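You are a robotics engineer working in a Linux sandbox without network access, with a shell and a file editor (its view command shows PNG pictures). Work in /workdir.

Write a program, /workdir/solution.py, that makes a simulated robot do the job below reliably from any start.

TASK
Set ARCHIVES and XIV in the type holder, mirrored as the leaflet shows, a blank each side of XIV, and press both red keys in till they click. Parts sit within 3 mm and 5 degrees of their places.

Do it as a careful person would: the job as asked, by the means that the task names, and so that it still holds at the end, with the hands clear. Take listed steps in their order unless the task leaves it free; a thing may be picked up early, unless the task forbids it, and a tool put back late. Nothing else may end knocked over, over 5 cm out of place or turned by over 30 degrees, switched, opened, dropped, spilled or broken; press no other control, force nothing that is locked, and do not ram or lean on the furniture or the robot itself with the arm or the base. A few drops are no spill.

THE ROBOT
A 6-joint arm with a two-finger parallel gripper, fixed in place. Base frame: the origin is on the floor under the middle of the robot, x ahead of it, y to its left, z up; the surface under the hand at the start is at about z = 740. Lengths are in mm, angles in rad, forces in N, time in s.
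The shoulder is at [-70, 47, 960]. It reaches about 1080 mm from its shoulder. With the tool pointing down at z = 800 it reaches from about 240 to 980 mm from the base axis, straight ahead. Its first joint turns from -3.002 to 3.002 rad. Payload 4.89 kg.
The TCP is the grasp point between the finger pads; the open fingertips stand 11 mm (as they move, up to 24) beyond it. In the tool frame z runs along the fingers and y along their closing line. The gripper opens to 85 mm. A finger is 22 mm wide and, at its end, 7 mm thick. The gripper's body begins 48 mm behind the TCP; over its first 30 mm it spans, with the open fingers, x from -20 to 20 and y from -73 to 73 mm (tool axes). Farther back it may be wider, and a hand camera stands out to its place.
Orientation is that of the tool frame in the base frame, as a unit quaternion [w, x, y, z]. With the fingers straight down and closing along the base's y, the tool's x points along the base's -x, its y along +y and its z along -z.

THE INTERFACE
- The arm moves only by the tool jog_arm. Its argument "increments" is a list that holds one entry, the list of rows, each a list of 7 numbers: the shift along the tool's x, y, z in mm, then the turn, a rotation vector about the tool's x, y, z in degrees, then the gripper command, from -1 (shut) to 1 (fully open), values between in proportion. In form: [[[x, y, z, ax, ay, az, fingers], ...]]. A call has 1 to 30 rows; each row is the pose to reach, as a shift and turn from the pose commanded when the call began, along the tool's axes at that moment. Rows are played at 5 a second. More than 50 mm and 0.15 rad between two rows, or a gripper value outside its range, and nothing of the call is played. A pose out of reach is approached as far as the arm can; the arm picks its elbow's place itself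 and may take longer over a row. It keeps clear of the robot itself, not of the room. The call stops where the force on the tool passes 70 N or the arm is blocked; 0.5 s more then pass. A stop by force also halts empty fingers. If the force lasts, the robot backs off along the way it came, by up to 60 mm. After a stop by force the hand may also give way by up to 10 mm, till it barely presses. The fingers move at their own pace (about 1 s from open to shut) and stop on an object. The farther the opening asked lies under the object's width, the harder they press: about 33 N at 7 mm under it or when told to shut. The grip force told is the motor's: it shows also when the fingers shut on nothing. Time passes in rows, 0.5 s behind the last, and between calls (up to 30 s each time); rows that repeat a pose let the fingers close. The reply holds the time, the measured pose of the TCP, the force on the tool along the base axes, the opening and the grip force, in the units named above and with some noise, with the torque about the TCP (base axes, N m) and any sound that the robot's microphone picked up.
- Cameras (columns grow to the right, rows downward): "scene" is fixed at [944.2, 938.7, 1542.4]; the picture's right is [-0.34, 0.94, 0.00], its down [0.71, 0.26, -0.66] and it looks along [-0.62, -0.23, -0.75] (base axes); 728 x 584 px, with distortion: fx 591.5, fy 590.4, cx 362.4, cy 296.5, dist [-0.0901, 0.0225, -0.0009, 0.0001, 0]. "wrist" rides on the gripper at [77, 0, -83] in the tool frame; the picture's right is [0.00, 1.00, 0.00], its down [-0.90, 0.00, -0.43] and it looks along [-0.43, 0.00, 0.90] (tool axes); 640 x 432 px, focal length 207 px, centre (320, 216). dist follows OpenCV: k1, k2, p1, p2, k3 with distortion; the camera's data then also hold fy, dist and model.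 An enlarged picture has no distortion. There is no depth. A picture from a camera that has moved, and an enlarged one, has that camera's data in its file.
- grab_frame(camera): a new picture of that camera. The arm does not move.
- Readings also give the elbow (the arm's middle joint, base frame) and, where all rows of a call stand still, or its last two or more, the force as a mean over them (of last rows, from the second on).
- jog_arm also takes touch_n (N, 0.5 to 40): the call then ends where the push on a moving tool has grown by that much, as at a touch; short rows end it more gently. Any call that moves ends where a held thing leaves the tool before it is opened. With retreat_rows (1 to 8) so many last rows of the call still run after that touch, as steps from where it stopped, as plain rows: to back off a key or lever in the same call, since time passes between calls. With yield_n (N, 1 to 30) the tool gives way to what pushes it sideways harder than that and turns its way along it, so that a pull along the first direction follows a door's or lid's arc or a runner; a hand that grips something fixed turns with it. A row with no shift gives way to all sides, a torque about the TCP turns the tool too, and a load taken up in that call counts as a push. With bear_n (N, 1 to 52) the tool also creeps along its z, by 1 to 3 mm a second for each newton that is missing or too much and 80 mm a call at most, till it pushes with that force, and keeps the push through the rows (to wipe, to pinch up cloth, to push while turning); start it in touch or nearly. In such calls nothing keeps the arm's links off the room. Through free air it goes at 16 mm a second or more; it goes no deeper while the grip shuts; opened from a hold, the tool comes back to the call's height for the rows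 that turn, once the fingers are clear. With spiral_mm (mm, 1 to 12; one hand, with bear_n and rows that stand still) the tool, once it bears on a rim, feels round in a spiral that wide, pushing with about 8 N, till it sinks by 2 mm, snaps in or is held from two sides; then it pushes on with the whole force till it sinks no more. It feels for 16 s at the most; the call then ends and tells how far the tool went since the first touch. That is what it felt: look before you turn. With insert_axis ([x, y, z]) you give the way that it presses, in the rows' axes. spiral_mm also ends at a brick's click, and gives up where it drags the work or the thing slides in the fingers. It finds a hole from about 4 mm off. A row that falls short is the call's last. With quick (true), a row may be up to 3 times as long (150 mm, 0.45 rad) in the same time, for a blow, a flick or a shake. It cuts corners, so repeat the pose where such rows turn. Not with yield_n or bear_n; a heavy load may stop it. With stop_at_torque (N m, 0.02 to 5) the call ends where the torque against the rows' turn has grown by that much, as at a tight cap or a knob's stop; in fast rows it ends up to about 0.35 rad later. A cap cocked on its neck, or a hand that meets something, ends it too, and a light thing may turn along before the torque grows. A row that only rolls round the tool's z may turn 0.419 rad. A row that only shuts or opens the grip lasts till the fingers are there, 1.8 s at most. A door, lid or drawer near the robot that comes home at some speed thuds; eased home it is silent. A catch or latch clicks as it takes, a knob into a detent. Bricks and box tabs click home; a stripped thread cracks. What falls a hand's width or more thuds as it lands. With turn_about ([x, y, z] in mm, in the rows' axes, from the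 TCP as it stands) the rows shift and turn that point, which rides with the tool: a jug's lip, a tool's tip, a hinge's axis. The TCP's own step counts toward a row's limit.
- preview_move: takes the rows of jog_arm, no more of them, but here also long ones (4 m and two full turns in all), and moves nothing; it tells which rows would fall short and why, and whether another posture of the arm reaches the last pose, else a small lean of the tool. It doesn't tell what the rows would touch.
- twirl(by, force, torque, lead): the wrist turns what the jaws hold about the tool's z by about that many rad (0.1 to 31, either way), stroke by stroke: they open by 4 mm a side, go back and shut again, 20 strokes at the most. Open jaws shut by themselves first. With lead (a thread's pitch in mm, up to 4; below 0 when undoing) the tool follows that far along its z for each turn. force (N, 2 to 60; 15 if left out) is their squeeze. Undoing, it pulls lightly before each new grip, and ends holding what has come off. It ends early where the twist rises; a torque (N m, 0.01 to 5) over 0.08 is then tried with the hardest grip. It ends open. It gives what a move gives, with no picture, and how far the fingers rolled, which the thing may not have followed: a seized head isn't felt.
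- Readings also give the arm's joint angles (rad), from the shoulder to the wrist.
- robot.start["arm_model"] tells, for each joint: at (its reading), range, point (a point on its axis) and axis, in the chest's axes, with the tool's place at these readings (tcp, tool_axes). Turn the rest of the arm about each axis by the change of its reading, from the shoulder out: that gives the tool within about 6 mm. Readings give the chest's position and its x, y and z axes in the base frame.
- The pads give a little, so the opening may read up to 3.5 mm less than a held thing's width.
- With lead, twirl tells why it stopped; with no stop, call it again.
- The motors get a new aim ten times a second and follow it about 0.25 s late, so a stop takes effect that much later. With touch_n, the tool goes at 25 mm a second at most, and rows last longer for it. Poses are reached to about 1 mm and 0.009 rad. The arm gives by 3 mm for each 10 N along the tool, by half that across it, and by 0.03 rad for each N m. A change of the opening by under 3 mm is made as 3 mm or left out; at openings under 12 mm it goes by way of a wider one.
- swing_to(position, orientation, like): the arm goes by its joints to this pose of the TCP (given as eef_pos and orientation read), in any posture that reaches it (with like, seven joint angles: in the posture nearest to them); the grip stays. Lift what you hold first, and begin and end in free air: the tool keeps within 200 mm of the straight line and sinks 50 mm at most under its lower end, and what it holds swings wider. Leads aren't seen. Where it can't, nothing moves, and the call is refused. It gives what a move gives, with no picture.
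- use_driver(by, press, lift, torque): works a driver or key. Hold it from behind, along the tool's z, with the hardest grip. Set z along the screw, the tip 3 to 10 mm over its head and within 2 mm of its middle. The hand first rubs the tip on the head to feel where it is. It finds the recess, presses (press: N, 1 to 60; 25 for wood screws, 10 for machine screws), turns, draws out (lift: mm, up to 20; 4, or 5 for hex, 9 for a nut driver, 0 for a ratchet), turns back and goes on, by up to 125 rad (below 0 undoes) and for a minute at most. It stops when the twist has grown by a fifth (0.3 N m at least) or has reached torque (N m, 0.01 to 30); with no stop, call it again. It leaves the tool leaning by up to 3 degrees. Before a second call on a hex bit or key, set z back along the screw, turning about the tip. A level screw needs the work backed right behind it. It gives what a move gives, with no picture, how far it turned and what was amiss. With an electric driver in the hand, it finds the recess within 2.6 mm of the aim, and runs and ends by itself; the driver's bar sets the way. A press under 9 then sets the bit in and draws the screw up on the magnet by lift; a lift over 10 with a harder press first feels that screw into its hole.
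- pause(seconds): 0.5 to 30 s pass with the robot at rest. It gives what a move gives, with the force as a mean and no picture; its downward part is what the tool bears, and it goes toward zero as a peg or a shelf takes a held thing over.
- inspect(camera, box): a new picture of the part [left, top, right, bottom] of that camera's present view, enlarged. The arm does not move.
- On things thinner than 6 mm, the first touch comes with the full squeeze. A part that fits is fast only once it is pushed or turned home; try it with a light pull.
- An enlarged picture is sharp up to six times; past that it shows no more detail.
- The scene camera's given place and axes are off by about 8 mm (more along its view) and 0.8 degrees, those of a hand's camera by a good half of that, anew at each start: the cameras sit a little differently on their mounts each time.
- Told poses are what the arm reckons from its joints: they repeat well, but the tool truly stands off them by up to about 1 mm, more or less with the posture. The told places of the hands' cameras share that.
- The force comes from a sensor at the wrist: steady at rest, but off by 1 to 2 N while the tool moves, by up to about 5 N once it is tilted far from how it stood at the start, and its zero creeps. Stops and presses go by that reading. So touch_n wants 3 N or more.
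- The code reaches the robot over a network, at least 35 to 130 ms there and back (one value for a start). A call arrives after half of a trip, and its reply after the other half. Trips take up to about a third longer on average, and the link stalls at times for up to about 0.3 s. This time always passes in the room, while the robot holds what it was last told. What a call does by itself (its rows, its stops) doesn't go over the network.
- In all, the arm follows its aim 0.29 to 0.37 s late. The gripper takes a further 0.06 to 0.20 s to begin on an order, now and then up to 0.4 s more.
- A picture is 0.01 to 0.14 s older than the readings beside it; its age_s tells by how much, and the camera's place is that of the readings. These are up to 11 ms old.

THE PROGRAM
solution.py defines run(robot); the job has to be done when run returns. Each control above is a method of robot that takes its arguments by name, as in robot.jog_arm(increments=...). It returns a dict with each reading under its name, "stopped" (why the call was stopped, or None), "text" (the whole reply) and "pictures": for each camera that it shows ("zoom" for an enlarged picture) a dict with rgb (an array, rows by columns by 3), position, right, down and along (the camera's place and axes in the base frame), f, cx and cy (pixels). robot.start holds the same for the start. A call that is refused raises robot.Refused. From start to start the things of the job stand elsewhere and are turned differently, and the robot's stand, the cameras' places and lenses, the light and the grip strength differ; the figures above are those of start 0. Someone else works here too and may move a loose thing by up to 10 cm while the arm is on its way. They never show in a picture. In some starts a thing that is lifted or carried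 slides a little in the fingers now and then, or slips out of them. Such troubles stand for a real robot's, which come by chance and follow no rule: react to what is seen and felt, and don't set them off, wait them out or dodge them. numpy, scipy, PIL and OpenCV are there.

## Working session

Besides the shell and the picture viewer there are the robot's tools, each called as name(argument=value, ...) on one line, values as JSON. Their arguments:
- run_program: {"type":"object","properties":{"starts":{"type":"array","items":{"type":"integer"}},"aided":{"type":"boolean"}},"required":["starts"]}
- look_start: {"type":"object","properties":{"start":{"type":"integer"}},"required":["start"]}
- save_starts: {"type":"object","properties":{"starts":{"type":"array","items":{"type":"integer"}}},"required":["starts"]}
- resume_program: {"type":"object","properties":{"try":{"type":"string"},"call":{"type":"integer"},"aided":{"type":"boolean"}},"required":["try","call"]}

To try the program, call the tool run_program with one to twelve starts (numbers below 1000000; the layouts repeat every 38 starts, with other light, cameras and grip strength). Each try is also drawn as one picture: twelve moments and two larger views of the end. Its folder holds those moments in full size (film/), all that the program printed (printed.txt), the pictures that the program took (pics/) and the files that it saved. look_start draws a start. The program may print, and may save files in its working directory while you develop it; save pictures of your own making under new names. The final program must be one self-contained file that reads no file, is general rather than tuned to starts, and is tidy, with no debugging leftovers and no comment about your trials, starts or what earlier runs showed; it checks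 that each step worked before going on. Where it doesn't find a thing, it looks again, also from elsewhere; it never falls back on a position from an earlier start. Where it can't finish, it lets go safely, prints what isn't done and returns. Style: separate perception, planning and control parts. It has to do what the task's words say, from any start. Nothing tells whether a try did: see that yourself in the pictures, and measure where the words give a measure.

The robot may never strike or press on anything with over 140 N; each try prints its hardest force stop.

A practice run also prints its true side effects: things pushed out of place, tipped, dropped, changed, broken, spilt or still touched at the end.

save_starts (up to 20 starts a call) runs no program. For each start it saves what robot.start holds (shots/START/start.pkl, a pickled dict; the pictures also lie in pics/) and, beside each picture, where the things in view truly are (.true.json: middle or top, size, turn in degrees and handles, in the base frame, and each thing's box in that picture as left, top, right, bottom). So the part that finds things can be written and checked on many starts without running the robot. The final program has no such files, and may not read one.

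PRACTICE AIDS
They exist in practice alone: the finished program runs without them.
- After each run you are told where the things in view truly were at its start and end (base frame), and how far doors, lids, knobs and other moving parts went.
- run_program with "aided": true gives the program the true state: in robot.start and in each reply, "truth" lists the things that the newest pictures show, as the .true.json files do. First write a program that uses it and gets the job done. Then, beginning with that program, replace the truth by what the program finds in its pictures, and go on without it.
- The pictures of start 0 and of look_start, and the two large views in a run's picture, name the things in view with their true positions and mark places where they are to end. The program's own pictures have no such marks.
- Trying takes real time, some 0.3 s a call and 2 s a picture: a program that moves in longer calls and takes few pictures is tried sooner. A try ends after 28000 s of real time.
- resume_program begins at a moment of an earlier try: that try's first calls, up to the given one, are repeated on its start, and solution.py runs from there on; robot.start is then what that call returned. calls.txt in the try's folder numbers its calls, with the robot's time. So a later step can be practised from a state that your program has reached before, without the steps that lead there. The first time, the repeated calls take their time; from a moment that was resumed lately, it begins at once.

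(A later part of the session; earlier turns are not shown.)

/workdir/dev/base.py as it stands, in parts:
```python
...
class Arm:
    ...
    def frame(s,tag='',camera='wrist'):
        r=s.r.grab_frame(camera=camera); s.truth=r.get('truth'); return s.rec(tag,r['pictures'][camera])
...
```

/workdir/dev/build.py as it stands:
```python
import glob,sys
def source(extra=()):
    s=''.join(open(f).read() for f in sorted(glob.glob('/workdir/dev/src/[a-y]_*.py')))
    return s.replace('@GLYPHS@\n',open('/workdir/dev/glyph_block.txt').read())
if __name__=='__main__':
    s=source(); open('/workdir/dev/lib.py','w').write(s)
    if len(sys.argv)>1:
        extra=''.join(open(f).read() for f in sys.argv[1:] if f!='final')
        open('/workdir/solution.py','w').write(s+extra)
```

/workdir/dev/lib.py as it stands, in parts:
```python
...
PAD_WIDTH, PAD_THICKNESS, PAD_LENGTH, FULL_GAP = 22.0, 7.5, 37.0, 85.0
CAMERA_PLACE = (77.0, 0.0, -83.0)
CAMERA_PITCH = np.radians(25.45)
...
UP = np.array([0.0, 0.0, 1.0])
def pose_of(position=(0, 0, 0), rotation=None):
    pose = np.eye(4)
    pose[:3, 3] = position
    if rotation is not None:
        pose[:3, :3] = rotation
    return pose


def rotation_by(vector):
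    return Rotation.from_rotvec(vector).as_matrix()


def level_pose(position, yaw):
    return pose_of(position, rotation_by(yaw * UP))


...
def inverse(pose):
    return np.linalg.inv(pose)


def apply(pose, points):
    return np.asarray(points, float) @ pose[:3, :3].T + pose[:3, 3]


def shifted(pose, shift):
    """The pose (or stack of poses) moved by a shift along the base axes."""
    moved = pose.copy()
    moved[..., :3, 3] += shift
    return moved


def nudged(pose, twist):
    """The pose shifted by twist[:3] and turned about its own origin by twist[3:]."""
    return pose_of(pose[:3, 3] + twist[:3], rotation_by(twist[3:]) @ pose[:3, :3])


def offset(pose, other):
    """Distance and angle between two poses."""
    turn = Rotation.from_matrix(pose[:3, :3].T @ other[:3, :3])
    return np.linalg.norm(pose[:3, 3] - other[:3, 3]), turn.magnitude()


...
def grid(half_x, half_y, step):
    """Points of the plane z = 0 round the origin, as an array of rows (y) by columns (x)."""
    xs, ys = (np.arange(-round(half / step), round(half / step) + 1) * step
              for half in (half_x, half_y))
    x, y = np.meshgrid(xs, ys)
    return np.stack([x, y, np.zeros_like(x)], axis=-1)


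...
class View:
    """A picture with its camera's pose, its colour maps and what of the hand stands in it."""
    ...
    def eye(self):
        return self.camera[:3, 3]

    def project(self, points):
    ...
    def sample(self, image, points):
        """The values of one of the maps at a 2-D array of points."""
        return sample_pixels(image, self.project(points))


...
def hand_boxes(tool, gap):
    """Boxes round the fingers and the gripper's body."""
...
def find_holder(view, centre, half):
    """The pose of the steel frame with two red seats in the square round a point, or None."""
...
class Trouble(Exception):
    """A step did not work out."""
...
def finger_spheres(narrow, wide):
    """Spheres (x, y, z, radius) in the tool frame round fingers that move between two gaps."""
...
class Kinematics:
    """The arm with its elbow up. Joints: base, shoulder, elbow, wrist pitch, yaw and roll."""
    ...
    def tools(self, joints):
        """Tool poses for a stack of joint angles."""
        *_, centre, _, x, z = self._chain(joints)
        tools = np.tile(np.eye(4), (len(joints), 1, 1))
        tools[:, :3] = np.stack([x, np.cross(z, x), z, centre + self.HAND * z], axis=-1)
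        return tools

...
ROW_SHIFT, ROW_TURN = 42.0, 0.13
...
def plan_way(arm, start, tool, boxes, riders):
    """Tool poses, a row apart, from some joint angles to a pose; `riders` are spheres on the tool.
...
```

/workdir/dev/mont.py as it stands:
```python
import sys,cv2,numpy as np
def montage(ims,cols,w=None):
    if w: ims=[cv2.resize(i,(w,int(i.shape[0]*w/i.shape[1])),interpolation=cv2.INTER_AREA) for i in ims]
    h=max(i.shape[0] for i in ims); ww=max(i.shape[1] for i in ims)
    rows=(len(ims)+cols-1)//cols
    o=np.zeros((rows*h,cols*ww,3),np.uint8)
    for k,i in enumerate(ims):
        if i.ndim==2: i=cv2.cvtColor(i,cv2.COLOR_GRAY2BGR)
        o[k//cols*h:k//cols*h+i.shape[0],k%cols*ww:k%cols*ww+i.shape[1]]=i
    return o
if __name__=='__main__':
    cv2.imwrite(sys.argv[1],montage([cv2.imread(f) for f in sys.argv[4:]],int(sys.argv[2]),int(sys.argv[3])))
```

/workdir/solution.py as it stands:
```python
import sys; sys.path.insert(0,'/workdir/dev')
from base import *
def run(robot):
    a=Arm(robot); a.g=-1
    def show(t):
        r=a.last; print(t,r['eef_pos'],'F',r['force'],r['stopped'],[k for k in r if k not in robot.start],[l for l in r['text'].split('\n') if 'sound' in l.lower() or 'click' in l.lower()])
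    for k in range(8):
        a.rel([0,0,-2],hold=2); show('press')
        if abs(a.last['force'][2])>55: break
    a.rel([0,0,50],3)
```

```bash
cd /workdir; cat > dev/src/g_control.py <<'EOF'


# =================================================================================================
# Control
# =================================================================================================

class Hand:
    """Moves the arm and the fingers, and takes the pictures."""

    def __init__(self, robot):
        self.robot, self.reading = robot, robot.start
        self.arm = Kinematics(np.add(robot.start["chest position"],
                                     robot.start["arm_model"]["point"][0]))
        self.told_mount = pose_of(CAMERA_PLACE, rotation_by([0, -CAMERA_PITCH, 0])
                                  @ rotation_by(np.pi / 2 * UP))
        self.mount = self.told_mount
        self.frame = View(robot.start["pictures"]["wrist"])
        self.gap_asked = FULL_GAP
        self.load = np.empty((0, 4))

    @property
    def tool(self):
        turn = Rotation.from_quat(np.roll(self.reading["orientation"], -1))
        return pose_of(self.reading["eef_pos"], turn.as_matrix())

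    @property
    def joints(self):
        return np.delete(self.reading["joint angles"], 2)

    @property
    def gap(self):
        return self.reading["finger_gap"]

    def play(self, poses, hold=0, **guards):
        """Go through poses that lie a row apart; tells whether nothing stopped the arm."""
        for first in range(0, len(poses), 22):
            steps = inverse(self.tool) @ np.array(poses[first:first + 22])
            turns = Rotation.from_matrix(steps[:, :3, :3]).as_rotvec(degrees=True)
            rows = [[*row, 2 * self.gap_asked / FULL_GAP - 1]
                    for row in np.hstack([steps[:, :3, 3], turns]).tolist()]
            rows += rows[-1:] * hold if first + 22 >= len(poses) else []
            self.reading = self.robot.jog_arm(increments=[rows], **guards)
            if self.reading["stopped"]:
                return False
        return True

    def line(self, pose, step=ROW_SHIFT, hold=0, **guards):
        """Go straight to a pose, `step` mm a row; tells whether nothing stopped the arm."""
        start = self.tool
        turn = Rotation.from_matrix(pose[:3, :3] @ start[:3, :3].T).as_rotvec()
        twist = np.r_[pose[:3, 3] - start[:3, 3], turn]
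        count = int(max(np.linalg.norm(twist[:3]) / step, np.linalg.norm(turn) / ROW_TURN)) + 1
        return self.play([nudged(start, twist * (i + 1) / count) for i in range(count)],
                         hold, **guards)

    def travel(self, pose, boxes, hold=1):
        """Go to a pose through free air."""
        riders = np.vstack([finger_spheres(self.gap, max(self.gap, self.gap_asked)), self.load])
        arrived = self.play(plan_way(self.arm, self.joints, pose, boxes, riders), hold)
        if arrived and offset(self.tool, pose)[0] > 3:
            arrived = offset(self.tool, pose)[0] < 40 and self.line(pose, hold=hold)
        if not arrived or offset(self.tool, pose)[0] > 8:
            raise Trouble("the arm did not get through")

    def set_gap(self, gap):
        self.gap_asked = float(np.clip(gap, 0, FULL_GAP))
        self.play([self.tool])

    def scene_view(self):
        return View(self.robot.grab_frame(camera="scene")["pictures"]["scene"])

    def view(self, points=None):
        """A picture from the hand's camera, enlarged to what holds the points."""
        if points is None:
            picture = self.robot.grab_frame(camera="wrist")["pictures"]["wrist"]
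        else:
            self.frame.camera, size = self.tool @ self.mount, self.frame.size
            pixels = np.clip(self.frame.project(points), 0, size)
            low, high = pixels.min(axis=0), pixels.max(axis=0)
            extent = size * max(((high - low) / size).max(), 1 / 6)
            corner = np.clip((low + high - extent) / 2, 0, size - extent)
            box = np.round(np.r_[corner, corner + extent]).astype(int).tolist()
            picture = self.robot.inspect(camera="wrist", box=box)["pictures"]["zoom"]
        view = View(picture)
        view.tool = pose_of(self.reading["eef_pos"], (view.camera @ inverse(self.told_mount))[:3, :3])
        view.camera, view.hand = view.tool @ self.mount, hand_boxes(view.tool, self.gap)
        return view
EOF
cat > dev/x_log.py <<'EOF'


import pickle
class Logged:
    """Development only: keeps every picture with the readings."""
    def __init__(self, robot):
        self._r, self.start, self.Refused, self.log, self.tag = robot, robot.start, robot.Refused, [], ''
        self.last = robot.start
    def __getattr__(self, name):
        def call(**kw):
            r = getattr(self._r, name)(**kw)
            if 'eef_pos' in r: self.last = r
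            for cam, p in (r.get('pictures') or {}).items():
                self.log.append(dict(tag=self.tag, cam=cam, pic=p, truth=r.get('truth'), read={k: v for k, v in self.last.items() if k not in ('pictures', 'arm_model')}))
            return r
        return call
    def save(self):
        pickle.dump(dict(start=self.start, log=self.log), open('log.pkl', 'wb'))
EOF
cat > dev/x_over.py <<'EOF'

def run(robot):
    robot = Logged(robot)
    hand = Hand(robot)
    v = View(robot.start['pictures']['scene'])
    c = v.eye + v.camera[:3, 2] * (740 - v.eye[2]) / v.camera[2, 2]
    H = find_holder(v, c, 600)
    hand.line(shifted(hand.tool, max(1110 - hand.tool[2, 3], 0) * UP))
    d = (H[:3, 3] - hand.arm.base) * (1, 1, 0); r = np.linalg.norm(d)
    p = hand.arm.base * (1, 1, 0) + d / r * min(r - 60, 750) + 1110 * UP
    q = hand.arm.joints(pose_of(p, rotation_by([np.pi, 0, 0]))[None])[0][0]
    for roll in (0.1, 1.4, 2.6):
        q[5] = roll
        hand.travel(hand.arm.tools(q[None])[0], [])
        robot.tag = 'over'; hand.view()
    robot.tag = 'scene'; hand.scene_view()
    robot.save()
EOF
python3 dev/build.py dev/x_log.py dev/x_over.py; python3 - <<'EOF'
import sys,pickle; sys.path.insert(0,'/workdir/dev')
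from lib import *
class R: start=pickle.load(open('/workdir/shots/0/start.pkl','rb'))
h=Hand(R); print((inverse(h.tool)@h.frame.camera).round(3)); print(h.told_mount.round(3))
EOF
```

```text
[[ 1.0000e-03 -9.0300e-01 -4.2900e-01  7.6000e+01]
 [ 1.0000e+00  1.0000e-03  1.0000e-03  1.3660e+00]
 [-1.0000e-03 -4.2900e-01  9.0300e-01 -8.3097e+01]
 [ 0.0000e+00  0.0000e+00  0.0000e+00  1.0000e+00]]
[[  0.     -0.903  -0.43   77.   ]
 [  1.      0.      0.      0.   ]
 [  0.     -0.43    0.903 -83.   ]
 [  0.      0.      0.      1.   ]]
```

run_program(starts=[1,4,12,16,18,22,23,24], aided=true)

```text
start 1: the program ran to its end; ended at 12 s after 8 calls; force stops 0; side effects: none; picture: runs/010_start1/film.png
truly, at the start (base frame, mm): type holder middle [343.0, 775.0, 749.0], turned -67.0 degrees; letter a type middle [647.0, 580.0, 757.0], turned -19.0 degrees; letter r type middle [546.0, 631.0, 757.0], turned -65.0 degrees; letter c type middle [605.0, 575.0, 757.0], turned 180.0 degrees; letter h type middle [670.0, 630.0, 757.0], turned 180.0 degrees; letter i type middle [618.0, 694.0, 757.0], turned 39.0 degrees; letter v type middle [64.0, 633.0, 757.0], turned 56.0 degrees; letter e type middle [634.0, 624.0, 757.0], turned -1.0 degrees; letter s type middle [591.0, 622.0, 757.0], turned -138.0 degrees; blank spacer middle [135.0, 685.0, 755.0], turned 180.0 degrees; letter x type middle [4.0, 575.0, 757.0], turned 180.0 degrees; letter i type middle [521.0, 568.0, 757.0], turned -125.0 degrees; letter v type middle [58.0, 575.0, 757.0], turned 180.0 degrees; blank spacer middle [4.0, 671.0, 755.0], turned 114.0 degrees; red locking key middle [130.0, 626.0, 753.0], turned 119.0 degrees; red locking key middle [62.0, 674.0, 753.0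], turned 117.0 degrees
truly, at the end (base frame, mm): type holder middle [343.0, 775.0, 749.0], turned -67.0 degrees; letter a type middle [647.0, 580.0, 757.0], turned -19.0 degrees; letter r type middle [546.0, 631.0, 757.0], turned -65.0 degrees; letter c type middle [605.0, 575.0, 757.0], turned 180.0 degrees; letter h type middle [670.0, 630.0, 757.0], turned 180.0 degrees; letter i type middle [618.0, 694.0, 757.0], turned 39.0 degrees; letter v type middle [64.0, 633.0, 757.0], turned 56.0 degrees; letter e type middle [634.0, 624.0, 757.0], turned -1.0 degrees; letter s type middle [591.0, 622.0, 757.0], turned -138.0 degrees; blank spacer middle [135.0, 685.0, 755.0], turned 180.0 degrees; letter x type middle [4.0, 575.0, 757.0], turned 180.0 degrees; letter i type middle [521.0, 568.0, 757.0], turned -125.0 degrees; letter v type middle [58.0, 575.0, 757.0], turned 180.0 degrees; blank spacer middle [4.0, 671.0, 755.0], turned 114.0 degrees; red locking key middle [130.0, 626.0, 753.0], turned 119.0 degrees; red locking key middle [62.0, 674.0, 753.0], turned 117.0 degrees

start 4: the program ran to its end; ended at 12 s after 8 calls; force stops 0; side effects: none; picture: runs/010_start4/film.png
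truly, at the start (base frame, mm): type holder middle [343.0, 801.0, 749.0], turned 4.0 degrees; letter a type middle [680.0, 689.0, 757.0], turned -168.0 degrees; letter r type middle [594.0, 784.0, 757.0], turned -168.0 degrees; letter c type middle [617.0, 676.0, 757.0], turned -168.0 degrees; letter h type middle [643.0, 744.0, 757.0], turned -75.0 degrees; letter i type middle [724.0, 790.0, 752.0], turned -2.0 degrees; letter v type middle [10.0, 736.0, 757.0], turned 4.0 degrees; letter e type middle [528.0, 653.0, 757.0], turned 162.0 degrees; letter s type middle [511.0, 754.0, 757.0], turned 119.0 degrees; blank spacer middle [135.0, 785.0, 755.0], turned 180.0 degrees; letter x type middle [4.0, 675.0, 757.0], turned 180.0 degrees; letter i type middle [542.0, 716.0, 757.0], turned -168.0 degrees; letter v type middle [105.0, 683.0, 757.0], turned 165.0 degrees; blank spacer middle [35.0, 785.0, 755.0], turned 180.0 degrees; red locking key middle [137.0, 731.0, 753.0], turned 161.0 degrees; red locking key middle [173.0, 734.0, 753.0], turned -21.0 degrees
truly, at the end (base frame, mm): type holder middle [343.0, 801.0, 749.0], turned 4.0 degrees; letter a type middle [680.0, 689.0, 757.0], turned -168.0 degrees; letter r type middle [594.0, 784.0, 757.0], turned -168.0 degrees; letter c type middle [617.0, 676.0, 757.0], turned -168.0 degrees; letter h type middle [643.0, 744.0, 757.0], turned -75.0 degrees; letter i type middle [724.0, 790.0, 752.0], turned -2.0 degrees; letter v type middle [10.0, 736.0, 757.0], turned 4.0 degrees; letter e type middle [528.0, 653.0, 757.0], turned 162.0 degrees; letter s type middle [511.0, 754.0, 757.0], turned 119.0 degrees; blank spacer middle [135.0, 785.0, 755.0], turned 180.0 degrees; letter x type middle [4.0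, 675.0, 757.0], turned 180.0 degrees; letter i type middle [542.0, 716.0, 757.0], turned -168.0 degrees; letter v type middle [105.0, 683.0, 757.0], turned 165.0 degrees; blank spacer middle [35.0, 785.0, 755.0], turned 180.0 degrees; red locking key middle [137.0, 731.0, 753.0], turned 161.0 degrees; red locking key middle [173.0, 734.0, 753.0], turned -21.0 degrees

start 12: the program ran to its end; ended at 12 s after 8 calls; force stops 0; side effects: none; picture: runs/010_start12/film.png
truly, at the start (base frame, mm): type holder middle [761.0, 341.0, 749.0], turned -23.0 degrees; letter a type middle [880.0, 4.0, 757.0], turned 135.0 degrees; letter r type middle [853.0, 107.0, 757.0], turned 170.0 degrees; letter c type middle [834.0, 49.0, 757.0], turned 135.0 degrees; letter h type middle [919.0, 42.0, 757.0], turned 135.0 degrees; letter i type middle [901.0, 72.0, 757.0], turned 136.0 degrees; letter v type middle [564.0, 379.0, 757.0], turned -39.0 degrees; letter e type middle [788.0, 95.0, 757.0], turned 135.0 degrees; letter s type middle [866.0, 173.0, 757.0], turned 135.0 degrees; blank spacer middle [580.0, 460.0, 755.0], turned 135.0 degrees; letter x type middle [401.0, 485.0, 757.0], turned -152.0 degrees; letter i type middle [934.0, 121.0, 757.0], turned -158.0 degrees; letter v type middle [448.0, 436.0, 757.0], turned 135.0 degrees; blank spacer middle [509.0, 530.0, 755.0], turned 135.0 degrees; red locking key middle [500.0, 457.0, 753.0], turned 22.0 degrees; red locking key middle [457.0, 512.0, 753.0], turned 46.0 degrees
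truly, at the end (base frame, mm): type holder middle [761.0, 341.0, 749.0], turned -23.0 degrees; letter a type middle [880.0, 4.0, 757.0], turned 135.0 degrees; letter r type middle [853.0, 107.0, 757.0], turned 170.0 degrees; letter c type middle [834.0, 49.0, 757.0], turned 135.0 degrees; letter h type middle [919.0, 42.0, 757.0], turned 135.0 degrees; letter i type middle [901.0, 72.0, 757.0], turned 136.0 degrees; letter v type middle [564.0, 379.0, 757.0], turned -39.0 degrees; letter e type middle [788.0, 95.0, 757.0], turned 135.0 degrees; letter s type middle [866.0, 173.0, 757.0], turned 135.0 degrees; blank spacer middle [580.0, 460.0, 755.0], turned 135.0 degrees; letter x type middle [401.0, 485.0, 757.0], turned -152.0 degrees; letter i type middle [934.0, 121.0, 757.0], turned -158.0 degrees; letter v type middle [448.0, 436.0, 757.0], turned 135.0 degrees; blank spacer middle [509.0, 530.0, 755.0], turned 135.0 degrees; red locking key middle [500.0, 457.0, 753.0], turned 22.0 degrees; red locking key middle [457.0, 512.0, 753.0], turned 46.0 degrees

start 16: the program ran to its end; ended at 10 s after 8 calls; force stops 0; side effects: none; picture: runs/010_start16/film.png
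truly, at the start (base frame, mm): type holder middle [741.0, 314.0, 749.0], turned -21.0 degrees; letter a type middle [861.0, 18.0, 757.0], turned -49.0 degrees; letter r type middle [890.0, 129.0, 757.0], turned 121.0 degrees; letter c type middle [966.0, 40.0, 757.0], turned 135.0 degrees; letter h type middle [899.0, 42.0, 757.0], turned -137.0 degrees; letter i type middle [903.0, -11.0, 757.0], turned -32.0 degrees; letter v type middle [464.0, 427.0, 757.0], turned 145.0 degrees; letter e type middle [878.0, 85.0, 757.0], turned -127.0 degrees; letter s type middle [866.0, 173.0, 757.0], turned 135.0 degrees; blank spacer middle [580.0, 460.0, 755.0], turned 135.0 degrees; letter x type middle [409.0, 474.0, 757.0], turned 135.0 degrees; letter i type middle [824.0, 118.0, 757.0], turned 108.0 degrees; letter v type middle [503.0, 448.0, 757.0], turned 33.0 degrees; blank spacer middle [509.0, 530.0, 755.0], turned 135.0 degrees; red locking key middle [561.0, 421.0, 753.0], turned 71.0 degrees; red locking key middle [459.0, 511.0, 753.0], turned 138.0 degrees
truly, at the end (base frame, mm): type holder middle [741.0, 314.0, 749.0], turned -21.0 degrees; letter a type middle [861.0, 18.0, 757.0], turned -49.0 degrees; letter r type middle [890.0, 129.0, 757.0], turned 121.0 degrees; letter c type middle [966.0, 40.0, 757.0], turned 135.0 degrees; letter h type middle [899.0, 42.0, 757.0], turned -137.0 degrees; letter i type middle [903.0, -11.0, 757.0], turned -32.0 degrees; letter v type middle [464.0, 427.0, 757.0], turned 145.0 degrees; letter e type middle [878.0, 85.0, 757.0], turned -127.0 degrees; letter s type middle [866.0, 173.0, 757.0], turned 135.0 degrees; blank spacer middle [580.0, 460.0, 755.0], turned 135.0 degrees; letter x type middle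 [409.0, 474.0, 757.0], turned 135.0 degrees; letter i type middle [824.0, 118.0, 757.0], turned 108.0 degrees; letter v type middle [503.0, 448.0, 757.0], turned 33.0 degrees; blank spacer middle [509.0, 530.0, 755.0], turned 135.0 degrees; red locking key middle [561.0, 421.0, 753.0], turned 71.0 degrees; red locking key middle [459.0, 511.0, 753.0], turned 138.0 degrees

start 18: the program ran to its end; ended at 12 s after 8 calls; force stops 0; side effects: none; picture: runs/010_start18/film.png
truly, at the start (base frame, mm): type holder middle [297.0, 774.0, 749.0], turned -106.0 degrees; letter a type middle [646.0, 578.0, 757.0], turned -110.0 degrees; letter r type middle [539.0, 676.0, 757.0], turned 49.0 degrees; letter c type middle [555.0, 575.0, 757.0], turned 180.0 degrees; letter h type middle [620.0, 630.0, 757.0], turned 180.0 degrees; letter i type middle [414.0, 659.0, 746.0], turned -7.0 degrees; letter v type middle [34.0, 562.0, 757.0], turned 137.0 degrees; letter e type middle [601.0, 588.0, 757.0], turned 0.0 degrees; letter s type middle [490.0, 685.0, 757.0], turned 180.0 degrees; blank spacer middle [97.0, 695.0, 755.0], turned -148.0 degrees; letter x type middle [-43.0, 645.0, 757.0], turned -18.0 degrees; letter i type middle [479.0, 590.0, 757.0], turned -22.0 degrees; letter v type middle [7.0, 610.0, 757.0], turned -141.0 degrees; blank spacer middle [22.0, 692.0, 755.0], turned 132.0 degrees; red locking key middle [70.0, 630.0, 759.0], turned 180.0 degrees; red locking key middle [119.0, 614.0, 753.0], turned -79.0 degrees
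truly, at the end (base frame, mm): type holder middle [297.0, 774.0, 749.0], turned -106.0 degrees; letter a type middle [646.0, 578.0, 757.0], turned -110.0 degrees; letter r type middle [539.0, 676.0, 757.0], turned 49.0 degrees; letter c type middle [555.0, 575.0, 757.0], turned 180.0 degrees; letter h type middle [620.0, 630.0, 757.0], turned 180.0 degrees; letter i type middle [414.0, 659.0, 746.0], turned -7.0 degrees; letter v type middle [34.0, 562.0, 757.0], turned 137.0 degrees; letter e type middle [601.0, 588.0, 757.0], turned 0.0 degrees; letter s type middle [490.0, 685.0, 757.0], turned 180.0 degrees; blank spacer middle [97.0, 695.0, 755.0], turned -148.0 degrees; letter x type middle [-43.0, 645.0, 757.0], turned -18.0 degrees; letter i type middle [479.0, 590.0, 757.0], turned -22.0 degrees; letter v type middle [7.0, 610.0, 757.0], turned -141.0 degrees; blank spacer middle [22.0, 692.0, 755.0], turned 132.0 degrees; red locking key middle [70.0, 630.0, 759.0], turned 180.0 degrees; red locking key middle [119.0, 614.0, 753.0], turned -79.0 degrees

start 22: the program ran to its end; ended at 12 s after 8 calls; force stops 0; side effects: none; picture: runs/010_start22/film.png
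truly, at the start (base frame, mm): type holder middle [840.0, 453.0, 749.0], turned -100.0 degrees; letter a type middle [972.0, 65.0, 757.0], turned 60.0 degrees; letter r type middle [953.0, 192.0, 757.0], turned 164.0 degrees; letter c type middle [905.0, 120.0, 757.0], turned 135.0 degrees; letter h type middle [990.0, 113.0, 757.0], turned 135.0 degrees; letter i type middle [872.0, 227.0, 757.0], turned -30.0 degrees; letter v type middle [556.0, 469.0, 757.0], turned 135.0 degrees; letter e type middle [859.0, 166.0, 757.0], turned 135.0 degrees; letter s type middle [909.0, 257.0, 757.0], turned -172.0 degrees; blank spacer middle [651.0, 530.0, 755.0], turned 135.0 degrees; letter x type middle [535.0, 565.0, 757.0], turned -44.0 degrees; letter i type middle [944.0, 141.0, 757.0], turned -59.0 degrees; letter v type middle [473.0, 554.0, 757.0], turned 92.0 degrees; blank spacer middle [540.0, 624.0, 755.0], turned 45.0 degrees; red locking key middle [643.0, 462.0, 753.0], turned 152.0 degrees; red locking key middle [591.0, 590.0, 753.0], turned 104.0 degrees
truly, at the end (base frame, mm): type holder middle [840.0, 453.0, 749.0], turned -100.0 degrees; letter a type middle [972.0, 65.0, 757.0], turned 60.0 degrees; letter r type middle [953.0, 192.0, 757.0], turned 164.0 degrees; letter c type middle [905.0, 120.0, 757.0], turned 135.0 degrees; letter h type middle [990.0, 113.0, 757.0], turned 135.0 degrees; letter i type middle [872.0, 227.0, 757.0], turned -30.0 degrees; letter v type middle [556.0, 469.0, 757.0], turned 135.0 degrees; letter e type middle [859.0, 166.0, 757.0], turned 135.0 degrees; letter s type middle [909.0, 257.0, 757.0], turned -172.0 degrees; blank spacer middle [651.0, 530.0, 755.0], turned 135.0 degrees; letter x type middle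 [535.0, 565.0, 757.0], turned -44.0 degrees; letter i type middle [944.0, 141.0, 757.0], turned -59.0 degrees; letter v type middle [473.0, 554.0, 757.0], turned 92.0 degrees; blank spacer middle [540.0, 624.0, 755.0], turned 45.0 degrees; red locking key middle [643.0, 462.0, 753.0], turned 152.0 degrees; red locking key middle [591.0, 590.0, 753.0], turned 104.0 degrees

start 23: the program ran to its end; ended at 11 s after 8 calls; force stops 0; side effects: none; picture: runs/010_start23/film.png
truly, at the start (base frame, mm): type holder middle [705.0, 351.0, 749.0], turned -133.0 degrees; letter a type middle [829.0, -13.0, 757.0], turned 46.0 degrees; letter r type middle [878.0, 78.0, 757.0], turned -146.0 degrees; letter c type middle [787.0, 26.0, 757.0], turned 80.0 degrees; letter h type middle [903.0, -2.0, 757.0], turned -4.0 degrees; letter i type middle [761.0, 113.0, 757.0], turned -17.0 degrees; letter v type middle [450.0, 390.0, 757.0], turned -42.0 degrees; letter e type middle [753.0, 60.0, 757.0], turned 135.0 degrees; letter s type middle [827.0, 158.0, 757.0], turned -78.0 degrees; blank spacer middle [544.0, 424.0, 755.0], turned 135.0 degrees; letter x type middle [374.0, 439.0, 757.0], turned 135.0 degrees; letter i type middle [827.0, 100.0, 757.0], turned -99.0 degrees; letter v type middle [529.0, 380.0, 757.0], turned -159.0 degrees; blank spacer middle [474.0, 495.0, 755.0], turned 135.0 degrees; red locking key middle [491.0, 443.0, 753.0], turned 150.0 degrees; red locking key middle [421.0, 479.0, 753.0], turned -55.0 degrees
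truly, at the end (base frame, mm): type holder middle [705.0, 351.0, 749.0], turned -133.0 degrees; letter a type middle [829.0, -13.0, 757.0], turned 46.0 degrees; letter r type middle [878.0, 78.0, 757.0], turned -146.0 degrees; letter c type middle [787.0, 26.0, 757.0], turned 80.0 degrees; letter h type middle [903.0, -2.0, 757.0], turned -4.0 degrees; letter i type middle [761.0, 113.0, 757.0], turned -17.0 degrees; letter v type middle [450.0, 390.0, 757.0], turned -42.0 degrees; letter e type middle [753.0, 60.0, 757.0], turned 135.0 degrees; letter s type middle [827.0, 158.0, 757.0], turned -78.0 degrees; blank spacer middle [544.0, 424.0, 755.0], turned 135.0 degrees; letter x type middle [374.0, 439.0, 757.0], turned 135.0 degrees; letter i type middle [827.0, 100.0, 757.0], turned -99.0 degrees; letter v type middle [529.0, 380.0, 757.0], turned -159.0 degrees; blank spacer middle [474.0, 495.0, 755.0], turned 135.0 degrees; red locking key middle [491.0, 443.0, 753.0], turned 150.0 degrees; red locking key middle [421.0, 479.0, 753.0], turned -55.0 degrees

start 24: the program ran to its end; ended at 11 s after 8 calls; force stops 0; side effects: none; picture: runs/010_start24/film.png
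truly, at the start (base frame, mm): type holder middle [733.0, 374.0, 749.0], turned -113.0 degrees; letter a type middle [741.0, 151.0, 757.0], turned -46.0 degrees; letter r type middle [841.0, 127.0, 757.0], turned 135.0 degrees; letter c type middle [764.0, 49.0, 757.0], turned 135.0 degrees; letter h type middle [847.0, 64.0, 757.0], turned 59.0 degrees; letter i type middle [803.0, 88.0, 757.0], turned 135.0 degrees; letter v type middle [384.0, 419.0, 757.0], turned -97.0 degrees; letter e type middle [740.0, 85.0, 757.0], turned -11.0 degrees; letter s type middle [809.0, 27.0, 757.0], turned -114.0 degrees; blank spacer middle [473.0, 395.0, 755.0], turned -52.0 degrees; letter x type middle [329.0, 480.0, 757.0], turned 135.0 degrees; letter i type middle [788.0, 115.0, 757.0], turned -59.0 degrees; letter v type middle [398.0, 469.0, 757.0], turned -59.0 degrees; blank spacer middle [418.0, 558.0, 755.0], turned 105.0 degrees; red locking key middle [457.0, 495.0, 753.0], turned 149.0 degrees; red locking key middle [375.0, 502.0, 753.0], turned -83.0 degrees
truly, at the end (base frame, mm): type holder middle [733.0, 374.0, 749.0], turned -113.0 degrees; letter a type middle [741.0, 151.0, 757.0], turned -46.0 degrees; letter r type middle [841.0, 127.0, 757.0], turned 135.0 degrees; letter c type middle [764.0, 49.0, 757.0], turned 135.0 degrees; letter h type middle [847.0, 64.0, 757.0], turned 59.0 degrees; letter i type middle [803.0, 88.0, 757.0], turned 135.0 degrees; letter v type middle [384.0, 419.0, 757.0], turned -97.0 degrees; letter e type middle [740.0, 85.0, 757.0], turned -11.0 degrees; letter s type middle [809.0, 27.0, 757.0], turned -114.0 degrees; blank spacer middle [473.0, 395.0, 755.0], turned -52.0 degrees; letter x type middle [329.0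, 480.0, 757.0], turned 135.0 degrees; letter i type middle [788.0, 115.0, 757.0], turned -59.0 degrees; letter v type middle [398.0, 469.0, 757.0], turned -59.0 degrees; blank spacer middle [418.0, 558.0, 755.0], turned 105.0 degrees; red locking key middle [457.0, 495.0, 753.0], turned 149.0 degrees; red locking key middle [375.0, 502.0, 753.0], turned -83.0 degrees
```

```bash
cd /workdir; python3 -c "
import pickle,cv2,sys
sys.path.insert(0,'dev')
from mont import montage
ims=[]
for s in (1,4,12,23):
    L=pickle.load(open(f'runs/010_start{s}/log.pkl','rb'))['log']
    ims+=[e['pic']['rgb'][...,::-1] for e in L[:3]]
cv2.imwrite('dev/m.png',montage(ims,3,600))
print([t for t in L[1]['truth']] if isinstance(L[1]['truth'],list) else L[1]['truth'].keys())
" | tr '}' '\n' | grep -v -e letter -e blank -e key
```

```text
[{'name': 'type holder', 'centre': [705.0, 351.0, 749.0], 'size': [208.0, 107.0, 18.0], 'yaw': -133.0, 'tilt': 0, 'foot_top_z': [740.0, 758.0]
]
```

View /workdir/dev/m.png

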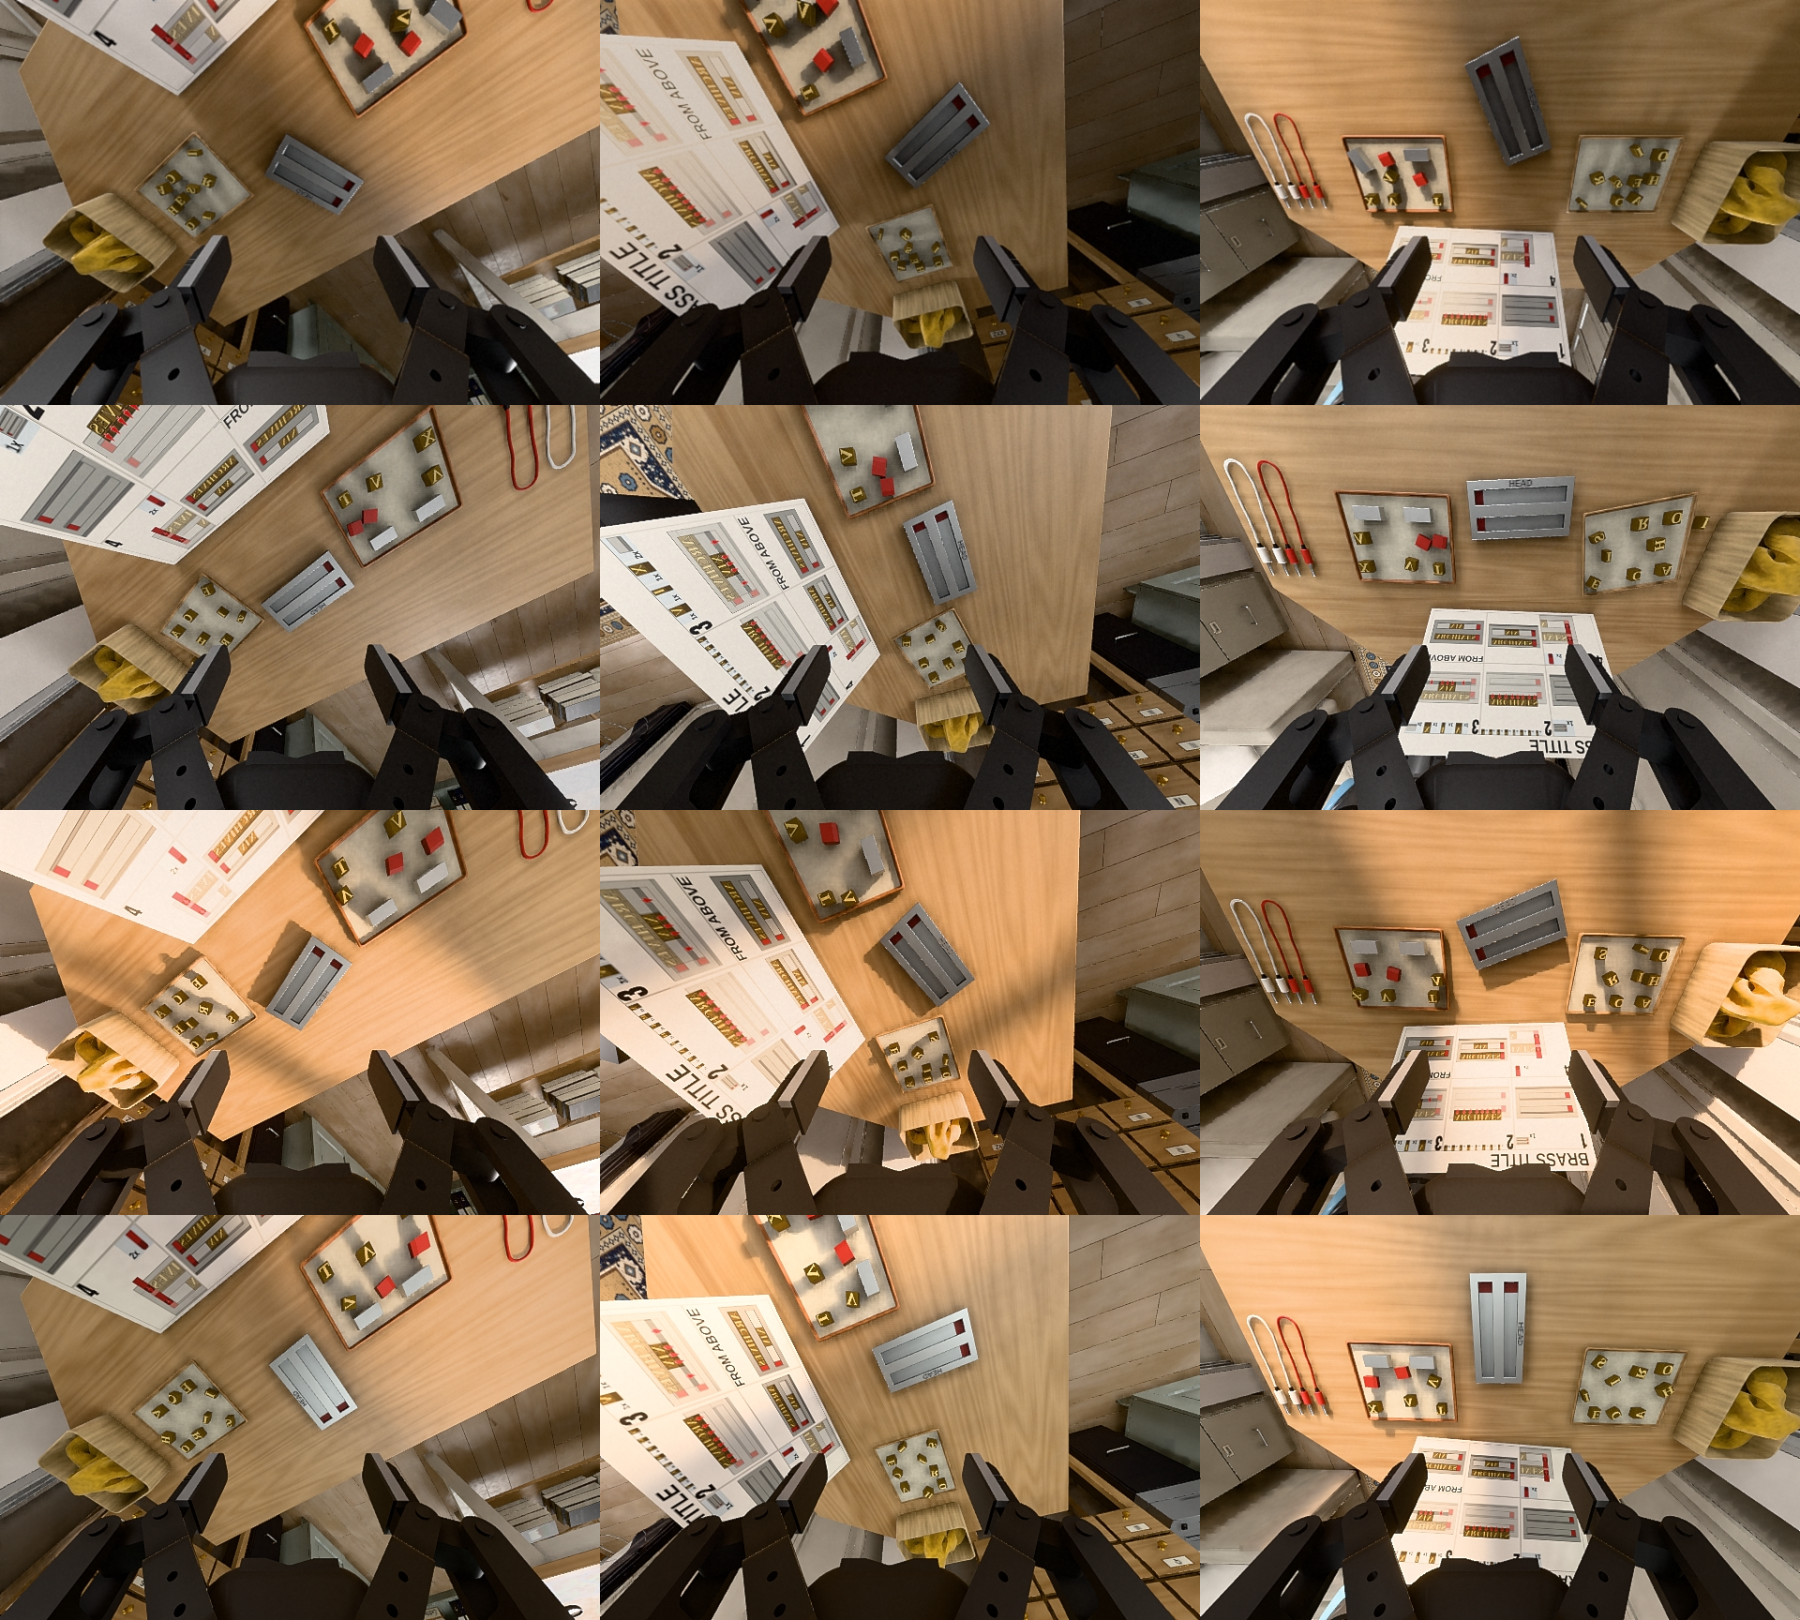

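```bash
cd /workdir; cat > dev/util.py <<'EOF'
import sys,pickle,json,os,time; sys.path.insert(0,'/workdir/dev')
from lib import *
from mont import montage
np.set_printoptions(suppress=True,precision=2,linewidth=180)
TOLD=pose_of(CAMERA_PLACE, rotation_by([0, -CAMERA_PITCH, 0]) @ rotation_by(np.pi / 2 * UP))
def load(run): return pickle.load(open(f'/workdir/runs/{run}/log.pkl','rb'))
def wview(e,mount=TOLD):
    v=View(e['pic']); v.rgb=e['pic']['rgb']
    if e.get('cam')=='scene': return v
    v.tool=pose_of(e['read']['eef_pos'],(v.camera@inverse(TOLD))[:3,:3]); v.camera=v.tool@mount; v.hand=hand_boxes(v.tool,e['read']['finger_gap']); return v
def truth(s): return json.load(open(f'/workdir/shots/{s%38}/pics/000_scene.true.json'))['things']
def draw(v,pts,col=(0,255,0),im=None,k=1):
    im=cv2.resize(np.ascontiguousarray(v.rgb[...,::-1]),None,fx=k,fy=k,interpolation=cv2.INTER_CUBIC) if im is None else im
    for p in (v.project(pts)+.5)*k-.5:
        if abs(p).max()<1e4: cv2.circle(im,tuple(np.round(p).astype(int).tolist()),0 if k==1 else 1,col,-1)
    return im
EOF
python3 - <<'EOF'
import sys; sys.path.insert(0,'/workdir/dev')
from util import *
ims=[]
for s,c,yaw in ((4,(850,700),0),(12,(1020,-100),-45)):
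    L=load(f'010_start{s}')['log']
    for z in (740,850):
        for e in (L[0],L[2],L[3]):
            v=wview(e); P=apply(level_pose((*c,z),np.radians(yaw)),grid(200,200,1.0)[::-1])
            im=v.sample(np.ascontiguousarray(v.rgb[...,::-1]),P)
            for k in range(0,401,50):
                im[k,::4]=255; im[::4,k]=255
            ims.append(im)
cv2.imwrite('dev/m.png',montage(ims,6,300))
EOF
grep -rl -i hamper runs/*/ shots/*/pics/*.json 2>/dev/null | head; grep -h -o -i "{[^{]*hamper[^}]*}" shots/*/pics/*.true.json | head -5; python3 - <<'EOF'
import json,glob
for f in sorted(glob.glob('/workdir/shots/*/pics/*.true.json')):
    for t in json.load(open(f))['things']:
        if not any(k in t['name'] for k in ('letter','blank','key','holder')): print(f.split('/')[3],t)
EOF
```

```text
runs/010_start1/solution.py
runs/010_start12/solution.py
runs/010_start16/solution.py
runs/010_start18/solution.py
runs/010_start22/solution.py
runs/010_start23/solution.py
runs/010_start24/solution.py
runs/010_start4/solution.py
```

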